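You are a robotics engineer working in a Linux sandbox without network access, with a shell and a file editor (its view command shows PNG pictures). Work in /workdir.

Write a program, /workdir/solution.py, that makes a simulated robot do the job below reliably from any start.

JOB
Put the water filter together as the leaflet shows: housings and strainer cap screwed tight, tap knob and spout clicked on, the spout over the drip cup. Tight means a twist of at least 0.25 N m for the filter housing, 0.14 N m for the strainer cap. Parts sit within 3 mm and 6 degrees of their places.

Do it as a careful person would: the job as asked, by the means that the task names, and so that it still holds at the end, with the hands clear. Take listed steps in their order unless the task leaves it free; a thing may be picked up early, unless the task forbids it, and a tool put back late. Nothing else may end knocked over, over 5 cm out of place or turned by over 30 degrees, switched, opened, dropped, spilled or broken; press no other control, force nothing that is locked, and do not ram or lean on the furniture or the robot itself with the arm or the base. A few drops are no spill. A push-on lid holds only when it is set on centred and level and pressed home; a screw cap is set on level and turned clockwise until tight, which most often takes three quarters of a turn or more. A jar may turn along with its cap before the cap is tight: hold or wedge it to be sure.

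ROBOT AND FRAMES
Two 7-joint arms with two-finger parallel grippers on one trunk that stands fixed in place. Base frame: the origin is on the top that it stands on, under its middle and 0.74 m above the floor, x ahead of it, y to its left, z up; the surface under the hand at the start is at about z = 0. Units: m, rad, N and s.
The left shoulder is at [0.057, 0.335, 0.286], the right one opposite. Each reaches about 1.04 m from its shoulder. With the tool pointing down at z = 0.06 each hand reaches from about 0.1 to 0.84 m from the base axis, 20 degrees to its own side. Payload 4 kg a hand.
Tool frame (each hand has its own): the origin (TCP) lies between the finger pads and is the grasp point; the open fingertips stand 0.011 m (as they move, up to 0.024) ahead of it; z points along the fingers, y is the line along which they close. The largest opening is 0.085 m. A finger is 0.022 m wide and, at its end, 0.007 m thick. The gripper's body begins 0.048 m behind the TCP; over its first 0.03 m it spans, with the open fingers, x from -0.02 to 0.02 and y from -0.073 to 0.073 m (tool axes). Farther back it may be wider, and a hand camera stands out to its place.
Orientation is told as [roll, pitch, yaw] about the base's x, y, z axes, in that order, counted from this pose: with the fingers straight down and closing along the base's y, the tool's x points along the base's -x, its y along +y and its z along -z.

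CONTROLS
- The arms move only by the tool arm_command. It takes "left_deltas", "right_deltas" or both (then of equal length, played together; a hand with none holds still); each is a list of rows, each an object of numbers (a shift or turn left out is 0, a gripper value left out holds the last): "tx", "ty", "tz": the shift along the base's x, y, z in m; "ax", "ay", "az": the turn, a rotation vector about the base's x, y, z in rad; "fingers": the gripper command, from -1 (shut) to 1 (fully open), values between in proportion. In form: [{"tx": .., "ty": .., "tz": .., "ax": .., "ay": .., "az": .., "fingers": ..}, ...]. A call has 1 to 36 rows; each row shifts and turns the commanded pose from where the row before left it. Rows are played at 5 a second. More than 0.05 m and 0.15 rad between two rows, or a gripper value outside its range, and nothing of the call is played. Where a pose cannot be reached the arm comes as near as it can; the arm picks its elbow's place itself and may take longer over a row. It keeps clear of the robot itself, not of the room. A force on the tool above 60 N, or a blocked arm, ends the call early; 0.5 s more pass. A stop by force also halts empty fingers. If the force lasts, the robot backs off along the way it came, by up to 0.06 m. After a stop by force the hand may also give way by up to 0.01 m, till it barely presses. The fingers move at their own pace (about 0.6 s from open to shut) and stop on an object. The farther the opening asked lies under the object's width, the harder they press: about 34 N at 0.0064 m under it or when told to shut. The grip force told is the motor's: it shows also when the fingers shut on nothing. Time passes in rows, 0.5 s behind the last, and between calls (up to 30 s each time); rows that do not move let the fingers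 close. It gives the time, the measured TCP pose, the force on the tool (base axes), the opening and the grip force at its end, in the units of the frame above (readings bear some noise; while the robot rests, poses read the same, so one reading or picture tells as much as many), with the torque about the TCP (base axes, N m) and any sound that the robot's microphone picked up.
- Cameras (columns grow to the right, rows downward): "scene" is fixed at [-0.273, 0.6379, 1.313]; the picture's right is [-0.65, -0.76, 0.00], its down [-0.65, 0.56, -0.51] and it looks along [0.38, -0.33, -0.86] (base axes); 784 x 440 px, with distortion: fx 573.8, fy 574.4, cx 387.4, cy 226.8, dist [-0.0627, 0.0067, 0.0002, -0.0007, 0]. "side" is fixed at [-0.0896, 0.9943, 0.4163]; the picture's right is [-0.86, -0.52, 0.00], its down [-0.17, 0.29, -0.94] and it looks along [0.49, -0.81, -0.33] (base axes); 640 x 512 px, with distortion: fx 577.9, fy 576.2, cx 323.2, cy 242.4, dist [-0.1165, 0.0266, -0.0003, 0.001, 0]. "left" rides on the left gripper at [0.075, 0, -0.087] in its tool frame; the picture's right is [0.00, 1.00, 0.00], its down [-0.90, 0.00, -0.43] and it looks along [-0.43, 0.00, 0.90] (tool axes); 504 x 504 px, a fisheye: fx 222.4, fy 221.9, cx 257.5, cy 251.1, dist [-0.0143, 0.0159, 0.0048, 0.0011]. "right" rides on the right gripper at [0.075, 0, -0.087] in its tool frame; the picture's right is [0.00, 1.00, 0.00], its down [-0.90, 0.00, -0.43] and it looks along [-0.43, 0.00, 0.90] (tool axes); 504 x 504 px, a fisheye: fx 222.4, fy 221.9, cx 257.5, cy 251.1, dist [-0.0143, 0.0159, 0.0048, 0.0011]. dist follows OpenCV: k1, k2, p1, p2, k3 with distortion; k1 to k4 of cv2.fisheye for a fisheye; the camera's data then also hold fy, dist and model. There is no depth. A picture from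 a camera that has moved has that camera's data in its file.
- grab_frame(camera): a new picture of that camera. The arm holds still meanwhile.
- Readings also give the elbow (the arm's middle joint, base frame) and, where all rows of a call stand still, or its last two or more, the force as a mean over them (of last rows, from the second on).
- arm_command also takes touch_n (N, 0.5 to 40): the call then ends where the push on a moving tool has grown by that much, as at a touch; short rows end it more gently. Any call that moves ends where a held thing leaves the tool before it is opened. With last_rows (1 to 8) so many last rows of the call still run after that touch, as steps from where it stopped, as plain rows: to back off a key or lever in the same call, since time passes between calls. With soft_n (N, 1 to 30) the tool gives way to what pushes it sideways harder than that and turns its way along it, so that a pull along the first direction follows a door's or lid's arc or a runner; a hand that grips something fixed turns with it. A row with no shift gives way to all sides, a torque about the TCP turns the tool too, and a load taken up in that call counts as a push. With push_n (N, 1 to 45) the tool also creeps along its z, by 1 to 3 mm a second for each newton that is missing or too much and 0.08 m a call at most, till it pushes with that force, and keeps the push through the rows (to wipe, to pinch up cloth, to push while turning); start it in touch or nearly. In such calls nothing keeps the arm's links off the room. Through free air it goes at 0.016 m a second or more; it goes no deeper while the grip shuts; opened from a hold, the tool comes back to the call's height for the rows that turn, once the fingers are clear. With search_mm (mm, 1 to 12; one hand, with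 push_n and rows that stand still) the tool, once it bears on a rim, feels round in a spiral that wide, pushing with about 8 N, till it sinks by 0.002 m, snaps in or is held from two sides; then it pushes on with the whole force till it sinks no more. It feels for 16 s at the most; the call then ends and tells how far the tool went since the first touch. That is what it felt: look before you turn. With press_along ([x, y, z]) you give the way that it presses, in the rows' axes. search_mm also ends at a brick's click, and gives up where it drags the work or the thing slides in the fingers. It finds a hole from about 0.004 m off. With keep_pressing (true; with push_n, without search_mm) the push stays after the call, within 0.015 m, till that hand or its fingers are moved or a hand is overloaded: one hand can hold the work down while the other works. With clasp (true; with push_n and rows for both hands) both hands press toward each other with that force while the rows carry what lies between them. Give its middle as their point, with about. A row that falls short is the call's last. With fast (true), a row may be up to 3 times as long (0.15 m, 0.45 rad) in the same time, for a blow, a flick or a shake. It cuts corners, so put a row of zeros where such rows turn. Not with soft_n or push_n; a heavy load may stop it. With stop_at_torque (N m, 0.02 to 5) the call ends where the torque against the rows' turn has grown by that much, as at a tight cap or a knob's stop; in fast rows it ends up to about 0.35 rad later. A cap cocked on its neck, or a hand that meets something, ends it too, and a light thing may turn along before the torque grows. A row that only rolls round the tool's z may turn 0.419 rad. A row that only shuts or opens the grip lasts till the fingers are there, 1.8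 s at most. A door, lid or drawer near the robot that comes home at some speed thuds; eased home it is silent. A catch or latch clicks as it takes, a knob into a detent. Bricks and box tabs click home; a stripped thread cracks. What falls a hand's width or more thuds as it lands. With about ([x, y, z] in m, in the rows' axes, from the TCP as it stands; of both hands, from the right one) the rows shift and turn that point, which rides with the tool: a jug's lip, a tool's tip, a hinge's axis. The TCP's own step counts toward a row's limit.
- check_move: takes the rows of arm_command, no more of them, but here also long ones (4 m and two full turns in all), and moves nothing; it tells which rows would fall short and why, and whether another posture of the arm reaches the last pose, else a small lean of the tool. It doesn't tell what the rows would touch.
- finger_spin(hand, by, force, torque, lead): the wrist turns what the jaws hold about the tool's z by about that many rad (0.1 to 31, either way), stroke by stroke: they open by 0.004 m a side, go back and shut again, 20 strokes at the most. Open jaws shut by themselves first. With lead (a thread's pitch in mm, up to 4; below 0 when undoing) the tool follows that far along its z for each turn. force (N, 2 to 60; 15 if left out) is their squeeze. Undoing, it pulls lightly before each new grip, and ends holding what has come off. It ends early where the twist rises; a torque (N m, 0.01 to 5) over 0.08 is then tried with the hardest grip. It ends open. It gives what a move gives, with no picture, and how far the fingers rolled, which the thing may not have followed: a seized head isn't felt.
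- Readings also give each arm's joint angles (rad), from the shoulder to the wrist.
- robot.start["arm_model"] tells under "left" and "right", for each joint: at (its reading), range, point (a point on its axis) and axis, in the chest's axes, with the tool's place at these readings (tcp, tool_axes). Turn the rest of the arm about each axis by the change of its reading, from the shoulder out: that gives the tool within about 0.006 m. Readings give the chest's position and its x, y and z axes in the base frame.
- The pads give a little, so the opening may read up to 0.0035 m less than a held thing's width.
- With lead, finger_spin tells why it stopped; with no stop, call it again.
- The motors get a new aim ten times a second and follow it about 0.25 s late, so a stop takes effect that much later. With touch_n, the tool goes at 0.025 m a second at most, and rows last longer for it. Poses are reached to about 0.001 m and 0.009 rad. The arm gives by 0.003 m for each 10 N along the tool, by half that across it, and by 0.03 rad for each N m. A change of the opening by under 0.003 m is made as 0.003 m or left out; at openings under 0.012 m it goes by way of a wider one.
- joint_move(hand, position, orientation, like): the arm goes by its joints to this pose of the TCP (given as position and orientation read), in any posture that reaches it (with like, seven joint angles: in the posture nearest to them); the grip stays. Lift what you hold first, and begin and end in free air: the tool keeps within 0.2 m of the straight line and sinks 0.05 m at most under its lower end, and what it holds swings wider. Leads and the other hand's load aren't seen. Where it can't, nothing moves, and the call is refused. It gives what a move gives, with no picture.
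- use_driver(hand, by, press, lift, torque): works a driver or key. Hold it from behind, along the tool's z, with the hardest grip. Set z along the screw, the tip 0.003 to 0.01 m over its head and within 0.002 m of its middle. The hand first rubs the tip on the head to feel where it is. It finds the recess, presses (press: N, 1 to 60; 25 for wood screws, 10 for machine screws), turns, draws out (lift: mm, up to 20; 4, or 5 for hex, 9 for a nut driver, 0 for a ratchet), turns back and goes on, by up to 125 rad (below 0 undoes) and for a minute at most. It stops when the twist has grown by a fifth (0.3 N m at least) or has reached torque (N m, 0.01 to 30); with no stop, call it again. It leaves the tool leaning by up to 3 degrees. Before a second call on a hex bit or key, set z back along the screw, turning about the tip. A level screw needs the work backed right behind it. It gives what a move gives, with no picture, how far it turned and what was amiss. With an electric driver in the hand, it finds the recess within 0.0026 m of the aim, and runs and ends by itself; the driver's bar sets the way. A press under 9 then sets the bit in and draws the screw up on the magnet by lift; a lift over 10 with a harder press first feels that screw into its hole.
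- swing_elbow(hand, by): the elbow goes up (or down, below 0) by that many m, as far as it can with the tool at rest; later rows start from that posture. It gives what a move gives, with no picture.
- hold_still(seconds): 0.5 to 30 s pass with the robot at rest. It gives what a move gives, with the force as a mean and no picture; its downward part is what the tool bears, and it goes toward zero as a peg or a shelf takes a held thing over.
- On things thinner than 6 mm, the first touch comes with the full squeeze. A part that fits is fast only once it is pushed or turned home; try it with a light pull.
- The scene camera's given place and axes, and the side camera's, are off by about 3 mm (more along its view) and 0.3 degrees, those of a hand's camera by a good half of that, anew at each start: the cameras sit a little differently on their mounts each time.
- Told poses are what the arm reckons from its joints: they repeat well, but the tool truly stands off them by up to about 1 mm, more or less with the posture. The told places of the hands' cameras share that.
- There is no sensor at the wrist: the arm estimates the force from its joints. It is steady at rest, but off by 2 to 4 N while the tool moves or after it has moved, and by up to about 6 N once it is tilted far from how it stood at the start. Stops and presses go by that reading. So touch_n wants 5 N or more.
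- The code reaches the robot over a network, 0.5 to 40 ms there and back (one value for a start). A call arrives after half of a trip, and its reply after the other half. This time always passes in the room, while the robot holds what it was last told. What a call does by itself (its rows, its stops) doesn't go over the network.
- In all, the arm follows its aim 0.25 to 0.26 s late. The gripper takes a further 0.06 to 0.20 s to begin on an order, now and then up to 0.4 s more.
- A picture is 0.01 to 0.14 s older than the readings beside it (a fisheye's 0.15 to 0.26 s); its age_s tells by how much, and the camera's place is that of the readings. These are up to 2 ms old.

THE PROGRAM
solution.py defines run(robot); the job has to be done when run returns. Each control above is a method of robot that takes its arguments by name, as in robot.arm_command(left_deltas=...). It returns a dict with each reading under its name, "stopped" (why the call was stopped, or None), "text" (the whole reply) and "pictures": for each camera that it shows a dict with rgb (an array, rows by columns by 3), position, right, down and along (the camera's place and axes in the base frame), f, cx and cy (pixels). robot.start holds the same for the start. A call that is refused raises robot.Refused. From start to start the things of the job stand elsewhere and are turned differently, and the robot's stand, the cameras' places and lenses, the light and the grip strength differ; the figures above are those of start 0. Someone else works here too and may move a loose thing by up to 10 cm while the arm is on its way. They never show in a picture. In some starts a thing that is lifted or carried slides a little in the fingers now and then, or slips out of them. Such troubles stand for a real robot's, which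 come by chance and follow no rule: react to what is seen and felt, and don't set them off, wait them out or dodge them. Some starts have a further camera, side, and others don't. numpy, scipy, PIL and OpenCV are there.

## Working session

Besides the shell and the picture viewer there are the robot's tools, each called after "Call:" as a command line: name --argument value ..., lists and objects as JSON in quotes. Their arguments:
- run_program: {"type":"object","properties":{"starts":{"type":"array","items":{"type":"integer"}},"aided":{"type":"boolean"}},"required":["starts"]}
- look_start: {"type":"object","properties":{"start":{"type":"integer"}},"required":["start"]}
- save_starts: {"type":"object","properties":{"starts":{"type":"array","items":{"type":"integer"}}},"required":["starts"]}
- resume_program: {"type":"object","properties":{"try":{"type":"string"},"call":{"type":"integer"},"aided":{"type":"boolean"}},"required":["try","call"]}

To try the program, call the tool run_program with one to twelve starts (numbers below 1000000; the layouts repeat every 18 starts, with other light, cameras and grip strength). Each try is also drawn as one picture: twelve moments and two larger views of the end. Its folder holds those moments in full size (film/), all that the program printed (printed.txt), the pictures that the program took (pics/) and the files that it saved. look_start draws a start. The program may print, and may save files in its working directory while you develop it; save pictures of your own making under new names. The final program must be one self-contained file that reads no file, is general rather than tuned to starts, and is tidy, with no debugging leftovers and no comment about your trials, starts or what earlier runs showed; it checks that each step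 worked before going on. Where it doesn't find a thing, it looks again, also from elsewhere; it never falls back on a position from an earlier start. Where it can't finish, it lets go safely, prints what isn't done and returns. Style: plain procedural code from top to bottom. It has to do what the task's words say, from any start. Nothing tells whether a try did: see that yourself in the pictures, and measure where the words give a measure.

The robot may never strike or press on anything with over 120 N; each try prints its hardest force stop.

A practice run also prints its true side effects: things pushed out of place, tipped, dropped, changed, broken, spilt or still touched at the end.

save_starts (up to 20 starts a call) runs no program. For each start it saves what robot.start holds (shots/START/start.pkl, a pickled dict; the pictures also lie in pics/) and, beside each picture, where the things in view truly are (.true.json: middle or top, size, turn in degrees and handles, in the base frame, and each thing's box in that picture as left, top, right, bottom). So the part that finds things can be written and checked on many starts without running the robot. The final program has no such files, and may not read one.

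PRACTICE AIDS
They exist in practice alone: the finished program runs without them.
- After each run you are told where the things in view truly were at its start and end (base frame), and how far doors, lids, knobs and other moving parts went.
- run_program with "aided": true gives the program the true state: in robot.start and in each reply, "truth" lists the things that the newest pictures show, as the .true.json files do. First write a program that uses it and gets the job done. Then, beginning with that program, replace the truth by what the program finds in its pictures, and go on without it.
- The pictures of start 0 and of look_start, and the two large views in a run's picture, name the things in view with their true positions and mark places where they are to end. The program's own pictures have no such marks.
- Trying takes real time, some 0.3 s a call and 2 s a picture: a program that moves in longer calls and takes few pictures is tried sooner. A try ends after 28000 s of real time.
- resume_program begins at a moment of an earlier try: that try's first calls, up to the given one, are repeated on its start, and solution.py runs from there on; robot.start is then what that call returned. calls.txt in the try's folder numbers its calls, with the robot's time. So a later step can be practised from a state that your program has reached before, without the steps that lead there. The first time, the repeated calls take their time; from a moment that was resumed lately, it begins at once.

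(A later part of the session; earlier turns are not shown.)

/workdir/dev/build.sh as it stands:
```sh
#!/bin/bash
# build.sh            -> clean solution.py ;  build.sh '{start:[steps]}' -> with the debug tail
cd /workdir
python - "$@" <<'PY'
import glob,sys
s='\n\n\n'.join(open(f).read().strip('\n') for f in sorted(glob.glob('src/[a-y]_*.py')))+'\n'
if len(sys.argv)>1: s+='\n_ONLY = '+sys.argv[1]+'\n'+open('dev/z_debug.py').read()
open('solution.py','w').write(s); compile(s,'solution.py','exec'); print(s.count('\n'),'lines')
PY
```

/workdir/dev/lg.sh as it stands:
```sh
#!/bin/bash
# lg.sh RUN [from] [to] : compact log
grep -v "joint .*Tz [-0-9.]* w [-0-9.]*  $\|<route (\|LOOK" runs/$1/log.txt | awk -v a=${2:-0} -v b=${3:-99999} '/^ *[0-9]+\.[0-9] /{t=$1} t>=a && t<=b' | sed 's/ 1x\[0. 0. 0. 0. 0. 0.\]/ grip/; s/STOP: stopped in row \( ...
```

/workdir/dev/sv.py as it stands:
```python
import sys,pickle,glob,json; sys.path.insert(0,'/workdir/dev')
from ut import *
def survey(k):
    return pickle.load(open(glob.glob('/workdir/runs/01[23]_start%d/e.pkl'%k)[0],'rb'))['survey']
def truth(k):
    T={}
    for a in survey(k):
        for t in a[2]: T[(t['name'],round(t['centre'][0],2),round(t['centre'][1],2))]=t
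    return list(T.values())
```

```bash
cd /workdir; sleep 70; cat /tmp/t2.out | tail -16; cat dev/crop.py; grep -n "housing" dev/all.txt | head -60
```

```text
#13 16s missing [] trays 2
#14 17s missing [] trays 2
#15 17s missing [] trays 2
#16 16s missing [] trays 2
#17 16s missing [] trays 2
base [63.4 63.9 67.5 68.3] 0.76
carbon cartridge [82.8 84.5 85.9 86.6] 0.91
mineral cartridge [67.3 69.3 69.9 73.9] 0.79
knob [66.2 70.2 77.3 81.3] 0.85
ring [61.4 62.4 66.5 66.5] 0.81
spout [42.  43.7 45.1 46.7] 0.48
cap [77.1 79.3 79.5 79.6] 0.83
cup [64.9 66.  67.8 68. ] 0.72
housing [46.3 47.3 51.5 52.6] 0.65
strainer [43.3 43.7 44.4 45.3] 0.49
sediment cartridge [46.9 59.6 62.1 62.6] 0.69
import sys; sys.path.insert(0,'/workdir/dev')
from sv import *
def crops(k,name,n=4,size=.075,px=150):
    out=[]
    for t in truth(k):
        if name not in t['name']: continue
        V=[]
        for c,_,_ in survey(k):
            uv=project(c,t['centre']); d=np.array(t['centre'])-c['position']; D=np.linalg.norm(d)
            if np.hypot(*(uv-252))<230 and (uv[1]<255 or (uv[1]<290 and abs(uv[0]-257)>40)): V.append((D,c,d/D))
        V.sort(key=lambda v:v[0])
        for i in range(n):
            if i>=len(V): out.append(np.zeros((px,px,3),np.uint8)); continue
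            D,c,d=V[i]; ex=np.cross(d,[0,0,1]); ex/=np.linalg.norm(ex); ey=np.cross(d,ex)
            im=plane(c,t['centre'],ex,ey,px,px,2*size/px).copy()
            if i==0: cv2.putText(im,str(k),(2,12),0,.45,(255,0,0))
            out.append(im)
    return out
if __name__=='__main__':
    ims=[]
    for a in sys.argv[1:]:
        k,name=a.split(':'); ims+=crops(int(k),name,size=.075 if name in('housing','spout','sedi','carbon','mineral') else .04)
    save('/workdir/dev/a.png',grid(ims,12))
4:   filter housing [0.138, 0.477, 0.027] [0.054, 0.054, 0.106] -111.0 90 
5:   filter housing [0.383, -0.453, 0.027] [0.054, 0.054, 0.106] -33.0 90 
6:   filter housing [0.586, 0.382, 0.027] [0.054, 0.054, 0.106] -34.0 90 
21:   filter housing [0.153, -0.177, 0.027] [0.054, 0.054, 0.106] -89.0 90 
22:   filter housing [0.295, 0.579, 0.027] [0.054, 0.054, 0.106] 141.0 90 
23:   filter housing [0.58, 0.353, 0.027] [0.054, 0.054, 0.106] 75.0 90 
38:   filter housing [0.174, -0.223, 0.027] [0.054, 0.054, 0.106] 111.0 90 
39:   filter housing [0.199, -0.027, 0.027] [0.054, 0.054, 0.106] -103.0 90 
40:   filter housing [0.533, 0.216, 0.027] [0.054, 0.054, 0.106] -101.0 90 
55:   filter housing [0.211, 0.367, 0.027] [0.054, 0.054, 0.106] -34.0 90 
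56:   filter housing [0.31, -0.665, 0.027] [0.054, 0.054, 0.106] -14.0 90 
57:   filter housing [0.384, 0.37, 0.027] [0.054, 0.054, 0.106] -1.0 90 
72:   filter housing [0.282, 0.347, 0.027] [0.054, 0.054, 0.106] 170.0 90 
73:   filter housing [0.323, 0.256, 0.031] [0.054, 0.054, 0.106] 153.0 90 
74:   filter housing [0.357, -0.541, 0.031] [0.054, 0.054, 0.106] -171.0 90 
89:   filter housing [0.156, -0.06, 0.027] [0.054, 0.054, 0.106] 177.0 90 
90:   filter housing [0.406, 0.225, 0.031] [0.054, 0.054, 0.106] -143.0 90 
91:   filter housing [0.438, -0.48, 0.031] [0.054, 0.054, 0.106] -177.0 90 
106:   filter housing [0.302, 0.0, 0.027] [0.054, 0.054, 0.106] 125.0 90 
107:   filter housing [0.383, -0.67, 0.027] [0.054, 0.054, 0.106] 39.0 90 
108:   filter housing [0.408, 0.373, 0.027] [0.054, 0.054, 0.106] 172.0 90 
123:   filter housing [0.076, 0.152, 0.027] [0.054, 0.054, 0.106] 64.0 90 
124:   filter housing [0.333, -0.303, 0.031] [0.054, 0.054, 0.106] -102.0 90 
125:   filter housing [0.405, 0.264, 0.031] [0.054, 0.054, 0.106] 2.0 90 
140:   filter housing [0.397, 0.433, 0.027] [0.054, 0.054, 0.106] 0.0 90 
141:   filter housing [0.409, -0.394, 0.031] [0.054, 0.054, 0.106] -88.0 90 
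142:   filter housing [0.424, 0.292, 0.031] [0.054, 0.054, 0.106] -178.0 90 
158:   filter housing [0.146, 0.026, 0.027] [0.054, 0.054, 0.106] 112.0 90 
159:   filter housing [0.373, 0.372, 0.027] [0.054, 0.054, 0.106] -167.0 90 
160:   filter housing [0.52, -0.643, 0.027] [0.054, 0.054, 0.106] -56.0 90 
174:   filter housing [0.356, 0.001, 0.027] [0.054, 0.054, 0.106] 61.0 90 
175:   filter housing [0.406, -0.465, 0.031] [0.054, 0.054, 0.106] 16.0 90 
176:   filter housing [0.452, 0.157, 0.031] [0.054, 0.054, 0.106] -87.0 90 
192:   filter housing [0.159, -0.223, 0.027] [0.054, 0.054, 0.106] -39.0 90 
193:   filter housing [0.423, 0.253, 0.031] [0.054, 0.054, 0.106] -98.0 90 
194:   filter housing [0.59, 0.192, 0.027] [0.054, 0.054, 0.106] 37.0 90 
208:   filter housing [0.166, -0.057, 0.027] [0.054, 0.054, 0.106] 143.0 90 
209:   filter housing [0.173, -0.298, 0.027] [0.054, 0.054, 0.106] 81.0 90 
210:   filter housing [0.562, 0.169, 0.027] [0.054, 0.054, 0.106] 74.0 90 
225:   filter housing [0.139, -0.115, 0.027] [0.054, 0.054, 0.106] -4.0 90 
226:   filter housing [0.388, -0.687, 0.027] [0.054, 0.054, 0.106] 164.0 90 
227:   filter housing [0.451, 0.291, 0.027] [0.054, 0.054, 0.106] -11.0 90 
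242:   filter housing [0.366, 0.116, 0.031] [0.054, 0.054, 0.106] -129.0 90 
243:   filter housing [0.382, -0.558, 0.031] [0.054, 0.054, 0.106] -168.0 90 
244:   filter housing [0.534, 0.135, 0.027] [0.054, 0.054, 0.106] 60.0 90 
259:   filter housing [0.341, 0.226, 0.03] [0.054, 0.054, 0.106] -82.0 90 
260:   filter housing [0.432, -0.41, 0.057] [0.054, 0.054, 0.106] -90.0 0 
261:   filter housing [0.451, 0.125, 0.057] [0.054, 0.054, 0.106] 16.0 0 
276:   filter housing [0.379, 0.191, 0.031] [0.054, 0.054, 0.106] -86.0 90 
277:   filter housing [0.42, 0.312, 0.027] [0.054, 0.054, 0.106] 159.0 90 
278:   filter housing [0.501, -0.496, 0.027] [0.054, 0.054, 0.106] 67.0 90 
293:   filter housing [0.374, 0.064, 0.031] [0.054, 0.054, 0.106] 179.0 90 
294:   filter housing [0.489, 0.161, 0.027] [0.054, 0.054, 0.106] -125.0 90 
295:   filter housing [0.547, -0.534, 0.027] [0.054, 0.054, 0.106] 95.0 90 
```

```bash
cd /workdir; python dev/crop.py 4:housing 9:housing 15:housing
```

```text
(no output)
```

View /workdir/dev/a.png

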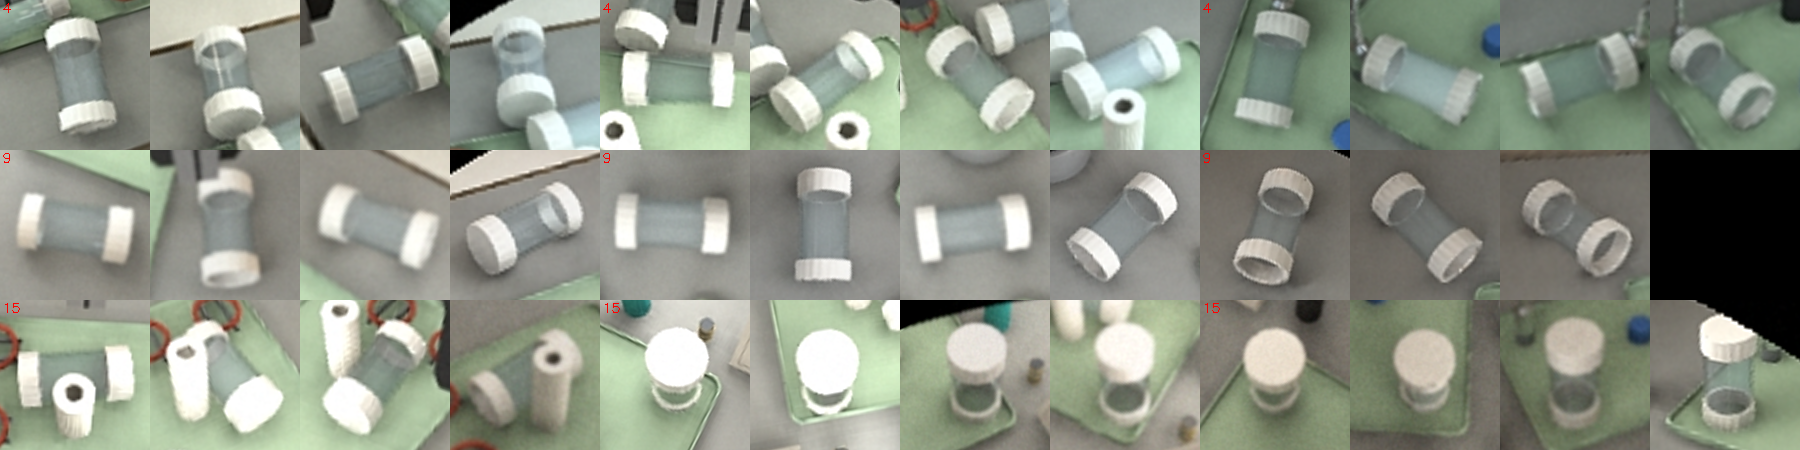

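```bash
cd /workdir; dev/build.sh "{'limit':1900}"
```

```text
1595 lines
```

Call:
run_program --starts '[0,2,5,8,12,15]' --aided true

```text
start 0: the program ran to its end; ended at 712 s after 383 calls; force stops 0; side effects: none; picture: runs/019_start0/film.png
truly, at the start (base frame, m): water filter base middle [0.334, 0.061, 0.029], turned -79.0 degrees; sealing ring middle [0.25, 0.46, 0.015], turned -90.0 degrees; sediment cartridge middle [0.382, 0.346, 0.052], turned -55.0 degrees; sealing ring middle [0.25, 0.372, 0.015], turned -90.0 degrees; carbon cartridge middle [0.413, -0.25, 0.052], turned 2.0 degrees; sealing ring middle [0.228, -0.208, 0.015], turned -85.0 degrees; mineral cartridge middle [0.4, 0.455, 0.052], turned -56.0 degrees; mesh strainer middle [0.392, 0.526, 0.016], turned -93.0 degrees; drip cup middle [0.55, -0.222, 0.012], turned 90.0 degrees; filter housing middle [0.586, 0.382, 0.027], turned -34.0 degrees; filter housing middle [0.138, 0.477, 0.027], turned -111.0 degrees; filter housing middle [0.383, -0.453, 0.027], turned -33.0 degrees; strainer cap middle [0.179, 0.16, 0.015], turned 72.0 degrees; spout middle [0.389, -0.31, 0.071], turned -85.0 degrees; tap knob middle [0.366, -0.262, 0.015], turned 9.0 degrees; water filter leaflet middle [0.603, 0.064, 0.133], turned -89.0 degrees
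truly, at the end (base frame, m): water filter base middle [0.334, 0.061, 0.029], turned -79.0 degrees; sealing ring middle [0.361, 0.105, 0.039], turned -80.0 degrees; sediment cartridge middle [0.382, 0.346, 0.052], turned -55.0 degrees; sealing ring middle [0.345, 0.185, 0.039], turned -18.0 degrees; carbon cartridge middle [0.413, -0.25, 0.052], turned 2.0 degrees; sealing ring middle [0.345, 0.185, 0.044], turned -27.0 degrees; mineral cartridge middle [0.4, 0.455, 0.052], turned -56.0 degrees; mesh strainer middle [0.392, 0.526, 0.016], turned -93.0 degrees; drip cup middle [0.55, -0.222, 0.012], turned 90.0 degrees; filter housing middle [0.586, 0.382, 0.027], turned -34.0 degrees; filter housing middle [0.138, 0.477, 0.027], turned -111.0 degrees; filter housing middle [0.383, -0.453, 0.027], turned -33.0 degrees; strainer cap middle [0.179, 0.16, 0.015], turned 72.0 degrees; spout middle [0.389, -0.31, 0.071], turned -85.0 degrees; tap knob middle [0.366, -0.262, 0.015], turned 9.0 degrees
Not fitted: sealing ring 3, sediment cartridge, carbon cartridge, mineral cartridge, housing 1, housing 2, housing 3, mesh strainer, strainer cap, tap knob, drip cup, spout
sim 712 s, cpu 54 s, 176 MB, 383 calls

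start 2: the program ran to its end; ended at 1902 s after 1022 calls; force stops 0; side effects: none; picture: runs/019_start2/film.png
truly, at the start (base frame, m): water filter base middle [0.342, -0.14, 0.029], turned -90.0 degrees; sealing ring middle [0.25, 0.26, 0.015], turned -90.0 degrees; sediment cartridge middle [0.359, 0.172, 0.052], turned 175.0 degrees; sealing ring middle [0.25, 0.172, 0.015], turned -90.0 degrees; carbon cartridge middle [0.261, -0.502, 0.052], turned 32.0 degrees; sealing ring middle [0.25, -0.415, 0.015], turned -90.0 degrees; mineral cartridge middle [0.314, 0.349, 0.048], turned 74.0 degrees; mesh strainer middle [0.326, 0.118, 0.02], turned 24.0 degrees; drip cup middle [0.159, -0.601, 0.012], turned -8.0 degrees; filter housing middle [0.533, 0.216, 0.027], turned -101.0 degrees; filter housing middle [0.199, -0.027, 0.027], turned -103.0 degrees; filter housing middle [0.174, -0.223, 0.027], turned 111.0 degrees; strainer cap middle [0.581, 0.334, 0.015], turned 52.0 degrees; spout middle [0.403, -0.53, 0.071], turned -90.0 degrees; tap knob middle [0.333, -0.411, 0.015], turned -100.0 degrees; water filter leaflet middle [0.604, -0.091, 0.133], turned -91.0 degrees
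truly, at the end (base frame, m): water filter base middle [0.361, -0.143, 0.029], turned -89.0 degrees; sealing ring middle [0.394, -0.103, 0.038], turned -86.0 degrees; sediment cartridge middle [0.392, -0.023, 0.084], turned 157.0 degrees; sealing ring middle [0.392, -0.024, 0.039], turned -65.0 degrees; carbon cartridge middle [0.394, -0.103, 0.084], turned -81.0 degrees; sealing ring middle [0.397, -0.182, 0.039], turned -126.0 degrees; mineral cartridge middle [0.396, -0.183, 0.084], turned -25.0 degrees; mesh strainer middle [0.308, -0.025, 0.052], turned 5.0 degrees; drip cup middle [0.326, -0.275, 0.048], turned 107.0 degrees; filter housing middle [0.396, -0.183, 0.094], turned -71.0 degrees; filter housing middle [0.392, -0.023, 0.094], turned -173.0 degrees; filter housing middle [0.394, -0.103, 0.094], turned -99.0 degrees; strainer cap middle [0.308, -0.025, 0.058], turned 95.0 degrees; spout middle [0.378, -0.362, 0.017], turned 91.0 degrees; tap knob middle [0.312, -0.185, 0.05], turned 52.0 degrees; water filter leaflet middle [0.604, -0.091, 0.133], turned -91.0 degrees

    thing = fit_part(kind, seat)
  File "solution.py", line 1509, in outer
    r = inner(*a, **k)
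  File "solution.py", line 1405, in fit_part
    survey()
    ~~~~~~^^
  File "solution.py", line 1509, in outer
    r = inner(*a, **k)
  File "solution.py", line 1036, in survey
    views += [look(hand) for T in lookouts(hand, tour) if travel(hand, T)]
              ~~~~^^^^^^
  File "solution.py", line 1542, in look
    call('hold_still', seconds=.5)
    ~~~~^^^^^^^^^^^^^^^^^^^^^^^^^^
  File "solution.py", line 1523, in call
    raise TimeoutError('sim time limit')
TimeoutError: sim time limit

sim 1902 s, cpu 89 s, 173 MB, 1023 calls

start 5: the program ran to its end; ended at 1304 s after 729 calls; force stops 0; side effects: none; picture: runs/019_start5/film.png
truly, at the start (base frame, m): water filter base middle [0.342, -0.14, 0.029], turned -90.0 degrees; sealing ring middle [0.25, 0.26, 0.015], turned -90.0 degrees; sediment cartridge middle [0.354, 0.216, 0.052], turned 34.0 degrees; sealing ring middle [0.25, 0.172, 0.015], turned -90.0 degrees; carbon cartridge middle [0.187, -0.337, 0.048], turned -14.0 degrees; sealing ring middle [0.258, -0.449, 0.015], turned -91.0 degrees; mineral cartridge middle [0.087, 0.029, 0.048], turned 20.0 degrees; mesh strainer middle [0.552, 0.222, 0.016], turned 22.0 degrees; drip cup middle [0.166, -0.228, 0.012], turned -89.0 degrees; filter housing middle [0.156, -0.06, 0.027], turned 177.0 degrees; filter housing middle [0.406, 0.225, 0.031], turned -143.0 degrees; filter housing middle [0.438, -0.48, 0.031], turned -177.0 degrees; strainer cap middle [0.451, 0.131, 0.019], turned 32.0 degrees; spout middle [0.409, -0.567, 0.071], turned -91.0 degrees; tap knob middle [0.361, -0.505, 0.015], turned -114.0 degrees; water filter leaflet middle [0.595, -0.13, 0.133], turned -91.0 degrees
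truly, at the end (base frame, m): water filter base middle [0.339, -0.135, 0.029], turned -90.0 degrees; sealing ring middle [0.372, -0.096, 0.038], turned 156.0 degrees; sediment cartridge middle [0.372, -0.015, 0.084], turned 14.0 degrees; sealing ring middle [0.371, -0.015, 0.038], turned -58.0 degrees; carbon cartridge middle [0.373, -0.096, 0.084], turned 37.0 degrees; sealing ring middle [0.373, -0.176, 0.038], turned -85.0 degrees; mineral cartridge middle [0.372, -0.174, 0.084], turned -70.0 degrees; mesh strainer middle [0.288, -0.015, 0.052], turned -108.0 degrees; drip cup middle [0.301, -0.264, 0.048], turned -80.0 degrees; filter housing middle [0.373, -0.175, 0.094], turned -150.0 degrees; filter housing middle [0.373, -0.095, 0.094], turned 82.0 degrees; filter housing middle [0.372, -0.015, 0.094], turned 144.0 degrees; strainer cap middle [0.288, -0.016, 0.058], turned -89.0 degrees; spout middle [0.344, -0.265, 0.104], turned -90.0 degrees; tap knob middle [0.289, -0.176, 0.05], turned -34.0 degrees
The water filter is put together.
sim 1304 s, cpu 52 s, 172 MB, 729 calls

start 8: the program ran to its end; ended at 944 s after 479 calls; force stops 0; side effects: none; picture: runs/019_start8/film.png
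truly, at the start (base frame, m): water filter base middle [0.352, -0.013, 0.029], turned -91.0 degrees; sealing ring middle [0.25, 0.36, 0.015], turned -90.0 degrees; sediment cartridge middle [0.348, 0.297, 0.052], turned -104.0 degrees; sealing ring middle [0.25, 0.272, 0.015], turned -90.0 degrees; carbon cartridge middle [0.548, -0.328, 0.048], turned -166.0 degrees; sealing ring middle [0.25, -0.315, 0.015], turned -90.0 degrees; mineral cartridge middle [0.602, 0.31, 0.048], turned 40.0 degrees; mesh strainer middle [0.297, 0.201, 0.02], turned 171.0 degrees; drip cup middle [0.149, -0.263, 0.012], turned 48.0 degrees; filter housing middle [0.424, 0.292, 0.031], turned -178.0 degrees; filter housing middle [0.397, 0.433, 0.027], turned 0.0 degrees; filter housing middle [0.409, -0.394, 0.031], turned -88.0 degrees; strainer cap middle [0.2, -0.11, 0.015], turned 86.0 degrees; spout middle [0.403, -0.43, 0.071], turned -90.0 degrees; tap knob middle [0.342, -0.332, 0.015], turned -74.0 degrees; water filter leaflet middle [0.6, -0.04, 0.133], turned -89.0 degrees
truly, at the end (base frame, m): water filter base middle [0.352, -0.01, 0.029], turned -91.0 degrees; sealing ring middle [0.387, 0.029, 0.039], turned 163.0 degrees; sediment cartridge middle [0.388, 0.11, 0.084], turned -125.0 degrees; sealing ring middle [0.388, 0.109, 0.039], turned -46.0 degrees; carbon cartridge middle [0.388, 0.03, 0.084], turned -114.0 degrees; sealing ring middle [0.387, -0.05, 0.039], turned -121.0 degrees; mineral cartridge middle [0.386, -0.052, 0.084], turned 19.0 degrees; mesh strainer middle [0.297, 0.201, 0.02], turned 171.0 degrees; drip cup middle [0.149, -0.263, 0.012], turned 48.0 degrees; filter housing middle [0.387, 0.029, 0.094], turned 44.0 degrees; filter housing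 middle [0.388, 0.109, 0.094], turned 82.0 degrees; filter housing middle [0.409, -0.394, 0.031], turned -88.0 degrees; strainer cap middle [0.2, -0.11, 0.015], turned 86.0 degrees; spout middle [0.403, -0.43, 0.071], turned -90.0 degrees; tap knob middle [0.342, -0.332, 0.015], turned -74.0 degrees
Not fitted: housing 3, mesh strainer, strainer cap, tap knob, drip cup, spout
sim 944 s, cpu 60 s, 174 MB, 479 calls

start 12: the program ran to its end; ended at 1901 s after 1043 calls; force stops 0; side effects: none; picture: runs/019_start12/film.png
truly, at the start (base frame, m): water filter base middle [0.342, -0.14, 0.029], turned -90.0 degrees; sealing ring middle [0.25, 0.26, 0.015], turned -90.0 degrees; sediment cartridge middle [0.321, 0.172, 0.052], turned -88.0 degrees; sealing ring middle [0.25, 0.172, 0.015], turned -90.0 degrees; carbon cartridge middle [0.457, -0.299, 0.048], turned -178.0 degrees; sealing ring middle [0.214, -0.469, 0.015], turned -80.0 degrees; mineral cartridge middle [0.426, 0.112, 0.052], turned -31.0 degrees; mesh strainer middle [0.087, 0.104, 0.016], turned 129.0 degrees; drip cup middle [0.404, -0.435, 0.016], turned 22.0 degrees; filter housing middle [0.562, 0.169, 0.027], turned 74.0 degrees; filter housing middle [0.166, -0.057, 0.027], turned 143.0 degrees; filter housing middle [0.173, -0.298, 0.027], turned 81.0 degrees; strainer cap middle [0.115, 0.045, 0.015], turned -132.0 degrees; spout middle [0.385, -0.555, 0.071], turned -80.0 degrees; tap knob middle [0.353, -0.514, 0.015], turned 115.0 degrees; water filter leaflet middle [0.592, -0.14, 0.133], turned -90.0 degrees
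truly, at the end (base frame, m): water filter base middle [0.379, -0.105, 0.029], turned -102.0 degrees; sealing ring middle [0.403, -0.151, 0.039], turned -103.0 degrees; sediment cartridge middle [0.437, 0.005, 0.084], turned -119.0 degrees; sealing ring middle [0.437, 0.004, 0.038], turned 174.0 degrees; carbon cartridge middle [0.42, -0.073, 0.084], turned -139.0 degrees; sealing ring middle [0.42, -0.075, 0.038], turned -105.0 degrees; mineral cartridge middle [0.404, -0.151, 0.084], turned -64.0 degrees; mesh strainer middle [0.355, 0.022, 0.052], turned 175.0 degrees; drip cup middle [0.404, -0.435, 0.016], turned 22.0 degrees; filter housing middle [0.438, 0.005, 0.094], turned 178.0 degrees; filter housing middle [0.404, -0.152, 0.094], turned 168.0 degrees; filter housing middle [0.421, -0.073, 0.094], turned 132.0 degrees; strainer cap middle [0.356, 0.022, 0.06], turned -23.0 degrees; spout middle [0.385, -0.555, 0.071], turned -80.0 degrees; tap knob middle [0.353, -0.514, 0.015], turned 115.0 degrees; cartridge tray middle [0.342, 0.195, 0.006], turned -90.0 degrees
                                             ~~~~~^^^^^^^
  File "solution.py", line 1509, in outer
    r = inner(*a, **k)
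  File "solution.py", line 1373, in screw
    plan = come_over(thing, grip, spec['opening'], (160, 125, 90, 60, 40))
  File "solution.py", line 1345, in come_over
    if not follow_base(look(hand), thing['pose'][:3, 3]):
                       ~~~~^^^^^^
  File "solution.py", line 1542, in look
    call('hold_still', seconds=.5)
    ~~~~^^^^^^^^^^^^^^^^^^^^^^^^^^
  File "solution.py", line 1523, in call
    raise TimeoutError('sim time limit')
TimeoutError: sim time limit

sim 1901 s, cpu 92 s, 174 MB, 1044 calls

start 15: the program ran to its end; ended at 1452 s after 816 calls; force stops 0; side effects: none; picture: runs/019_start15/film.png
truly, at the start (base frame, m): water filter base middle [0.302, -0.152, 0.029], turned -56.0 degrees; sealing ring middle [0.25, 0.26, 0.015], turned -90.0 degrees; sediment cartridge middle [0.342, 0.184, 0.052], turned -90.0 degrees; sealing ring middle [0.25, 0.172, 0.015], turned -90.0 degrees; carbon cartridge middle [0.541, -0.389, 0.048], turned -47.0 degrees; sealing ring middle [0.25, -0.415, 0.015], turned -90.0 degrees; mineral cartridge middle [0.525, 0.216, 0.048], turned 50.0 degrees; mesh strainer middle [0.526, 0.124, 0.016], turned -124.0 degrees; drip cup middle [0.132, -0.453, 0.012], turned -137.0 degrees; filter housing middle [0.341, 0.226, 0.03], turned -82.0 degrees; filter housing middle [0.451, 0.125, 0.057], turned 16.0 degrees; filter housing middle [0.432, -0.41, 0.057], turned -90.0 degrees; strainer cap middle [0.063, 0.071, 0.015], turned 144.0 degrees; spout middle [0.403, -0.53, 0.071], turned -90.0 degrees; tap knob middle [0.313, -0.477, 0.015], turned 167.0 degrees; water filter leaflet middle [0.6, -0.126, 0.133], turned -90.0 degrees
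truly, at the end (base frame, m): water filter base middle [0.301, -0.154, 0.029], turned -57.0 degrees; sealing ring middle [0.352, -0.168, 0.038], turned 132.0 degrees; sediment cartridge middle [0.264, -0.035, 0.084], turned -97.0 degrees; sealing ring middle [0.264, -0.036, 0.038], turned -58.0 degrees; carbon cartridge middle [0.308, -0.102, 0.084], turned 89.0 degrees; sealing ring middle [0.306, -0.102, 0.038], turned -119.0 degrees; mineral cartridge middle [0.352, -0.169, 0.084], turned 3.0 degrees; mesh strainer middle [0.194, -0.081, 0.052], turned -140.0 degrees; drip cup middle [0.341, -0.284, 0.048], turned -151.0 degrees; filter housing middle [0.352, -0.169, 0.094], turned 139.0 degrees; filter housing middle [0.264, -0.035, 0.094], turned -19.0 degrees; filter housing middle [0.308, -0.102, 0.094], turned -46.0 degrees; strainer cap middle [0.193, -0.081, 0.058], turned -161.0 degrees; spout middle [0.376, -0.259, 0.104], turned -58.0 degrees; tap knob middle [0.281, -0.215, 0.05], turned -140.0 degrees
The water filter is put together.
sim 1452 s, cpu 47 s, 172 MB, 816 calls
```

```bash
cd /workdir; dev/lg.sh 019_start0 100 420 | grep -v "^ *[a-z]*@" | head -190
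```

```text
 121.8 <calibrate_hand None True [ 0.5 0.6 -3.2] [-0.7 -0.9 -0.6] 
 121.8 >pick ring right <[250.2 343.9 35.4] 8deg> 0.007
 134.8 #54 r grip -> [250.1 337.2 173.6] F [ 3.4 0.9 -2. ] Tz 0.09 w 14.9 
 135.8 <follow_parts None ring@[249. 374. 14.] err [-1.1 1.7 -0.6] tilt 0.0/0 m0.85 
 140.0 #57 r 18x[ -2.6 1.5 -88.8 0.3 -0. -2.7] {'touch_n': 7} -> [248.7 339. 85.5] F [ 1.6 -1.2 1. ] Tz 0.11 w 14.9 
 141.1 <follow_parts None ring@[249. 373. 14.] err [-1.4 1.3 -0.6] tilt 0.0/0 m0.86 
 141.8 #60 r 1x[-2.8 -0.5 -0.3 -0.2 -0.1 -2.3] -> [245.5 337.7 84.9] F [ 2.8 -0.9 -0.2] Tz 0.16 w 14.9 
 144.5 #61 r 11x[ 0.9 7.8 -49.5 -0.2 -0.1 0.2] {'touch_n': 7} -> [246.8 345.7 35.6] F [1.9 0.3 0.7] Tz 0.04 w 14.9 
 145.4 #62 r grip -> [246.8 345.8 35.7] F [1.7 0.1 0.4] Tz 0.05 w 7.6 
 147.0 #63 r 5x[ 0. -0.1 24.9 0. 0. 0. ] {'touch_n': 12} -> [246.6 345.5 60.6] F [ 0.8 -0.6 -1.8] Tz 0.05 w 7.6 
 148.7 #64 r 6x[ 0.2 0.2 113.1 0. 0. 0. ] -> [246.6 345.6 173.6] F [ 1.3 0.4 -1. ] Tz 0.05 w 7.6 
 148.7 <pick True 
 148.7 >put ring right <[346. 186.1 37.6] 0deg> <[-120. 34. 38.5] 0deg>
 156.5 <follow_load None ring@[346. 187. 153.] err [-0.8 0.6 -0.8] tilt 3.3/4 m0.78 
 156.5 <follow_base True base@[334. 63. 29.] err [ 0.3 2. -0. ] tilt 0.0/0 yaw -79.3/-79.0 m0.77 
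 157.3 #69 r 1x[-1.9 1.2 1.8 -0.7 -3.2 0.7] -> [370.9 178.5 175.7] F [ 3.2 1.6 -1.7] Tz -0.02 w 7.6 
 160.4 #70 r 13x[ -0.6 -0.4 -62.7 -0. 0. 0.4] {'touch_n': 7} -> [370.5 178. 112.9] F [-0.8 0.4 1.2] Tz 0.12 w 7.6 
 161.4 <follow_load None ring@[345. 187. 91.] err [-1.6 1.3 -0.7] tilt 0.4/1 m0.75 
 161.4 <follow_base True base@[334. 63. 29.] err [ 0.4 2. -0.3] tilt 0.0/0 yaw -79.2/-79.0 m0.70 
 162.2 #73 r 1x[-0.3 -0.1 -0.9 -0.2 -0.4 -0.3] -> [370. 178.4 112.2] F [-0.9 0.3 -0.1] Tz 0.07 w 7.6 
 162.2 >set_down ring right <[370.3 178.2 84.5] 4deg> True
 163.9 #74 r 6x[ 0.3 -0.2 -21.7 0.1 -0. -0.3] {'touch_n': 7} -> [370.5 178.2 90.5] F [ 1.6 -0.6 0.2] Tz 0.08 w 7.6 
 166.3 #75 r 9x[ -0.2 0. -18. 0.1 0.1 0.2] {'touch_n': 6} -> [370.3 178.3 78. ] F [1.5 0.4 1.8] Tz 0.19 w 7.6 STOP9 touch
 166.3 <set_down True 
 167.2 #76 r grip -> [370.3 178.3 77.9] F [1.7 0.7 1.2] Tz 0.18 w 15.1 
 168.7 #77 r 5x[ 1.3 -0.6 19.9 0. 0. 0. ] {'touch_n': 12} -> [371.7 177.7 98.3] F [ 0.8 1.6 -0.9] Tz 0.04 w 15.1 
 169.4 #78 r 1x[ 1.8 -0.9 29.5 0. 0. 0. ] -> [372.9 176.7 127.8] F [-0.9 1.6 -2. ] Tz 0.06 w 15.1 
 170.3 #79 r 2x[ 0.6 0.1 46.1 -0.1 0. -0. ] -> [373.7 176.3 173.4] F [-0.3 -1.8 -1.4] Tz 0.00 w 15.1 
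 170.3 <put True 
 171.3 <follow_base True base@[334. 63. 29.] err [ 0.3 2.1 -0.3] tilt 0.0/0 yaw -79.3/-79.0 m0.81 
 171.3 <sits False ring@[345. 187. 38.] err [ 0.4 2.3 -0.7] tilt 0.0/0 m0.55 
 171.3 >press_ring ring
 174.5 #83 r grip -> [345.5 187.2 173.8] F [ 1.3 -0.8 -0.1] Tz 0.08 w 49.1 
 175.5 <follow_base True base@[334. 63. 28.] err [-0.4 1.8 -0.6] tilt 0.0/0 yaw -79.3/-79.0 m0.89 
 176.3 #86 r 1x[-0.7 -0.1 0.2 0.1 -0.2 -0.2] -> [344.6 186.6 174.3] F [ 0.3 -1.6 0.5] Tz -0.06 w 49.1 
 177.4 #87 r 3x[ 0.2 0.4 -82.4 -0.3 0.2 0.2] -> [344.6 187.5 92. ] F [0.9 1.1 0.1] Tz 0.13 w 49.1 
 180.1 #88 r 11x[ 0.2 -0.5 -30.1 0.3 0.1 -0.2] {'touch_n': 10} -> [344.9 187.5 62.2] F [2. 1.3 0.1] Tz 0.11 w 49.1 
 180.8 #89 r 1x[-0.1 -0.5 29.7 -0. -0.1 0.1] -> [345.3 187. 92.5] F [ 0. 0.2 -1.9] Tz -0.08 w 49.1 
 183.7 #90 r 12x[ -0.5 0. -0.6 -0.2 0.1 -89.9] -> [345. 186.7 91.3] F [ 1.3 0.6 -0.9] Tz -0.01 w 49.1 
 186.2 #91 r 10x[ -0.2 0.3 -29.4 -0.1 -0. 0.2] {'touch_n': 10} -> [344.8 186.8 62.8] F [ 2.7 0.5 -1.3] Tz 0.06 w 49.1 
 186.9 #92 r 1x[-0. 0.2 29.1 -0.1 -0.1 -0. ] -> [345.1 186.8 92. ] F [ 1.7 1.3 -1.5] Tz 0.07 w 49.1 
 188.1 #93 r 3x[ 0. 0. 82. 0. 0. 0.] -> [345. 186.6 173.8] F [ 1.4 0.3 -1.3] Tz -0.05 w 49.1 
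 189.1 <follow_base True base@[334. 63. 29.] err [ 0.1 2.1 -0.3] tilt 0.1/0 yaw -79.4/-79.0 m0.90 
 189.1 <sits False ring@[345. 187. 38.] err [ 0.4 2.3 -0.9] tilt 0.1/0 m0.64 
 189.1 <press_ring False 
 189.1 >press_ring ring
 194.6 #97 r grip -> [345.2 187.9 173.6] F [ 0.1 -0.7 -2.2] Tz 0.01 w 49.1 
 195.6 <follow_base True base@[334. 63. 28.] err [-0.4 2.1 -0.6] tilt 0.0/0 yaw -79.3/-79.0 m0.89 
 196.4 #100 r 1x[-0.4 -0.6 0.3 0.2 0. 0.1] -> [344.5 187.1 174.4] F [-0.4 0. -2.5] Tz 0.02 w 49.1 
 197.5 #101 r 3x[ 0.3 0.2 -82.7 0.2 0. 0.1] -> [345.5 187.5 91.6] F [ 1.6 -1.6 -1.8] Tz -0.04 w 49.1 
 200.0 #102 r 10x[ -0.7 -0.2 -29.9 -0.2 0. -0.2] {'touch_n': 10} -> [344.3 187.3 62.3] F [ 2.4 -0.2 2. ] Tz -0.03 w 49.1 
 200.8 #103 r 1x[ 0.5 -0. 29.4 -0.2 0. -0.2] -> [345.1 186.7 91.6] F [ 1.1 0.8 -1.2] Tz -0.03 w 49.1 
 203.8 #104 r 12x[ -0.3 0.6 0.1 -0.1 -0.1 -89.8] -> [344.9 186.5 90.9] F [ 0.8 -0.7 -1.9] Tz 0.04 w 49.1 
 206.3 #105 r 10x[ -0.1 0.8 -29.2 0.1 -0. 0.3] {'touch_n': 10} -> [344.5 187.8 62. ] F [ 1. 0.4 -1.7] Tz 0.07 w 49.1 
 207.0 #106 r 1x[ 0.3 -0.5 29.7 0.1 -0.1 -0.5] -> [344.9 187.4 91.8] F [ 1.5 -0.2 -1.8] Tz 0.06 w 49.1 
 208.1 #107 r 3x[ 0. 0. 82.2 0. 0. 0. ] -> [345.3 187.3 174.1] F [ 0.1 -0.5 -1.3] Tz 0.03 w 49.1 
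 209.1 <follow_base True base@[334. 63. 29.] err [ 0.1 1.9 -0.3] tilt 0.1/0 yaw -79.3/-79.0 m0.90 
 209.1 <sits False ring@[345. 187. 38.] err [0.2 2.1 0.1] tilt 0.1/0 m0.64 
 209.1 <press_ring False 
 209.1 >find_again ring right
 229.0 >survey
 230.2 #120 r grip -> [499.8 -99.8 349.6] F [ 0.7 -0.8 -0.9] Tz -0.17 w 0.0 
 356.2 <survey None 
 table [ -95. -615. 715. 675.] [cpu 11.2]
 356.2 <find_again None [cpu 11.5]
 356.2 <plan_move (2.366,right,<[ 228.9 -175. 34.5] 16deg>,0.007,None) 
 356.2 <plan_move (2.397,right,<[255.2 426.4 33.6] 24deg>,0.007,None) 
 356.2 >pick ring right <[ 228.9 -175. 34.5] 16deg> 0.007
 373.1 #190 r grip -> [ 229.5 -161.1 173.5] F [ 1.3 0.8 -0.5] Tz 0.04 w 14.9 
 374.1 <follow_parts None ring@[ 227. -206. 14.] err [-0.5 2.1 -0.9] tilt 0.0/0 m0.87 
 378.5 #193 r 19x[ -0.8 -0.1 -91. 0.3 -0.1 1.4] {'touch_n': 7} -> [ 229.3 -161.5 81.8] F [ 0.7 -0.9 -0.8] Tz -0.09 w 14.9 
 379.5 <follow_parts None ring@[ 227. -206. 14.] err [-0.6 2.2 -0.9] tilt 0.0/0 m0.84 
 380.5 #196 r 2x[-6.6 -0.2 0.4 -0.2 0.2 7.6] -> [ 222.9 -161.8 82. ] F [ 1.5 -0.2 -0.6] Tz -0.09 w 14.9 
 383.0 #197 r 10x[ 1.3 -13.3 -47.5 -0.2 0.2 -0.2] {'touch_n': 7} -> [ 224.2 -174.5 34.1] F [0.9 0.6 1. ] Tz -0.01 w 14.9 
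 383.9 #198 r grip -> [ 224. -174.5 34.2] F [1.7 1. 0.7] Tz -0.03 w 7.3 
 385.4 #199 r 5x[ 0.2 0. 24.9 -0.1 0.1 0.3] {'touch_n': 12} -> [ 223.7 -173.9 59.6] F [ 1.2 -0.1 -2.7] Tz -0.21 w 7.3 
 387.2 #200 r 6x[ 0.5 -0.6 112.9 0.2 -0.2 -0.2] -> [ 223.5 -175.4 172.1] F [ 0. 1.3 -2.4] Tz 0.05 w 7.3 
 387.2 <pick True 
 387.2 >put ring right <[345.4 186.6 38.2] 0deg> <[-120. 34. 38.5] 0deg>
 392.7 <follow_load None ring@[344. 188. 154.] err [-1. 1.2 -1.5] tilt 6.1/8 m0.76 
 392.7 <follow_base True base@[334. 64. 29.] err [-0. 2.6 -0.2] tilt 0.1/0 yaw -79.2/-79.0 m0.83 
 393.5 #205 r 1x[ 2.3 -1.9 1.8 4.5 4. -0.1] -> [320.5 200.6 174.4] F [ 1.3 0. -1.3] Tz 0.02 w 7.3 
 396.6 #206 r 13x[ 0.2 -0.5 -61.9 0.4 -0.2 -0.3] {'touch_n': 7} -> [320.5 199.7 111.7] F [-0.9 1.6 0.4] Tz 0.10 w 7.3 
 397.6 <follow_load None ring@[344. 189. 91.] err [-0.9 1.6 -0.4] tilt 2.4/3 m0.75 
 397.6 <follow_base True base@[334. 63. 29.] err [-0.3 2.4 -0.4] tilt 0.0/0 yaw -79.2/-79.0 m0.83 
 398.4 #209 r 1x[ 1.6 -0.6 0.4 -0.5 2.3 -0.3] -> [322.8 199.1 112.2] F [ 0.4 1.7 -0.2] Tz -0.05 w 7.3 
 398.4 >set_down ring right <[322. 199.3 84.6] 9deg> True
 400.1 #210 r 6x[ -0.8 0.2 -21.6 0. 0. 0.2] {'touch_n': 7} -> [321.8 199.5 90.7] F [ 0.9 -0.4 -0.2] Tz 0.07 w 7.3 
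 402.9 #211 r 10x[ 0.2 -0.2 -18.1 0. 0. 0.2] {'touch_n': 6} -> [322. 199.4 77.3] F [0.8 1.4 0.2] Tz -0.03 w 7.3 STOP10 touch
 402.9 <set_down True 
 404.3 #212 r grip -> [322. 199.4 77.2] F [ 0.9 1.4 -0.3] Tz -0.04 w 15.1 
 405.7 #213 r 4x[-2.7 1.4 19.8 0. 0. 0. ] {'touch_n': 12} -> [318.7 200.5 97.2] F [ 0.3 0.4 -3.8] Tz -0.12 w 15.1 
 406.6 #214 r 1x[-3.6 2.4 29.4 0. 0. 0. ] -> [314.9 203. 126. ] F [ 1.6 -0.2 -0.4] Tz -0.05 w 15.1 
 407.5 #215 r 2x[ 0.2 -0.1 47.7 0. -0. -0.1] -> [315.4 202.8 173.7] F [ 1.3 1.2 -2.4] Tz -0.15 w 15.1 
 407.5 <put True 
 408.5 <follow_base True base@[334. 63. 29.] err [-0.2 2.3 -0.4] tilt 0.0/0 yaw -79.4/-79.0 m0.86 
 408.5 <sits True ring@[345. 187. 38.] err [ 0. 2.5 -0.9] tilt 0.0/0 m0.61 
 408.5 <fit_part ring [cpu 16.9]
 408.5 >fit_part ring <[-40. 34. 38.5] 0deg>
 408.5 <plan_move (2.386,right,<[255.2 426.4 33.6] 24deg>,0.007,None) 
 408.5 >pick ring right <[255.2 426.4 33.6] 24deg> 0.007
 412.8 #219 r grip -> [258.6 406.4 171.9] F [ 0.8 0.1 -0.2] Tz 0.08 w 15.1 
 413.8 <follow_parts None ring@[249. 462. 14.] err [-1.5 1.7 -0.8] tilt 0.0/0 m0.87 
 418.3 #222 r 19x[ -1.5 1.9 -92.8 -0.1 -0. -0.9] {'touch_n': 7} -> [257.1 408.1 78.4] F [1.7 1.3 0.8] Tz 0.22 w 15.1 
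 419.3 <follow_parts None ring@[248. 462. 14.] err [-1.7 1.6 -0.8] tilt 0.0/0 m0.83 
```

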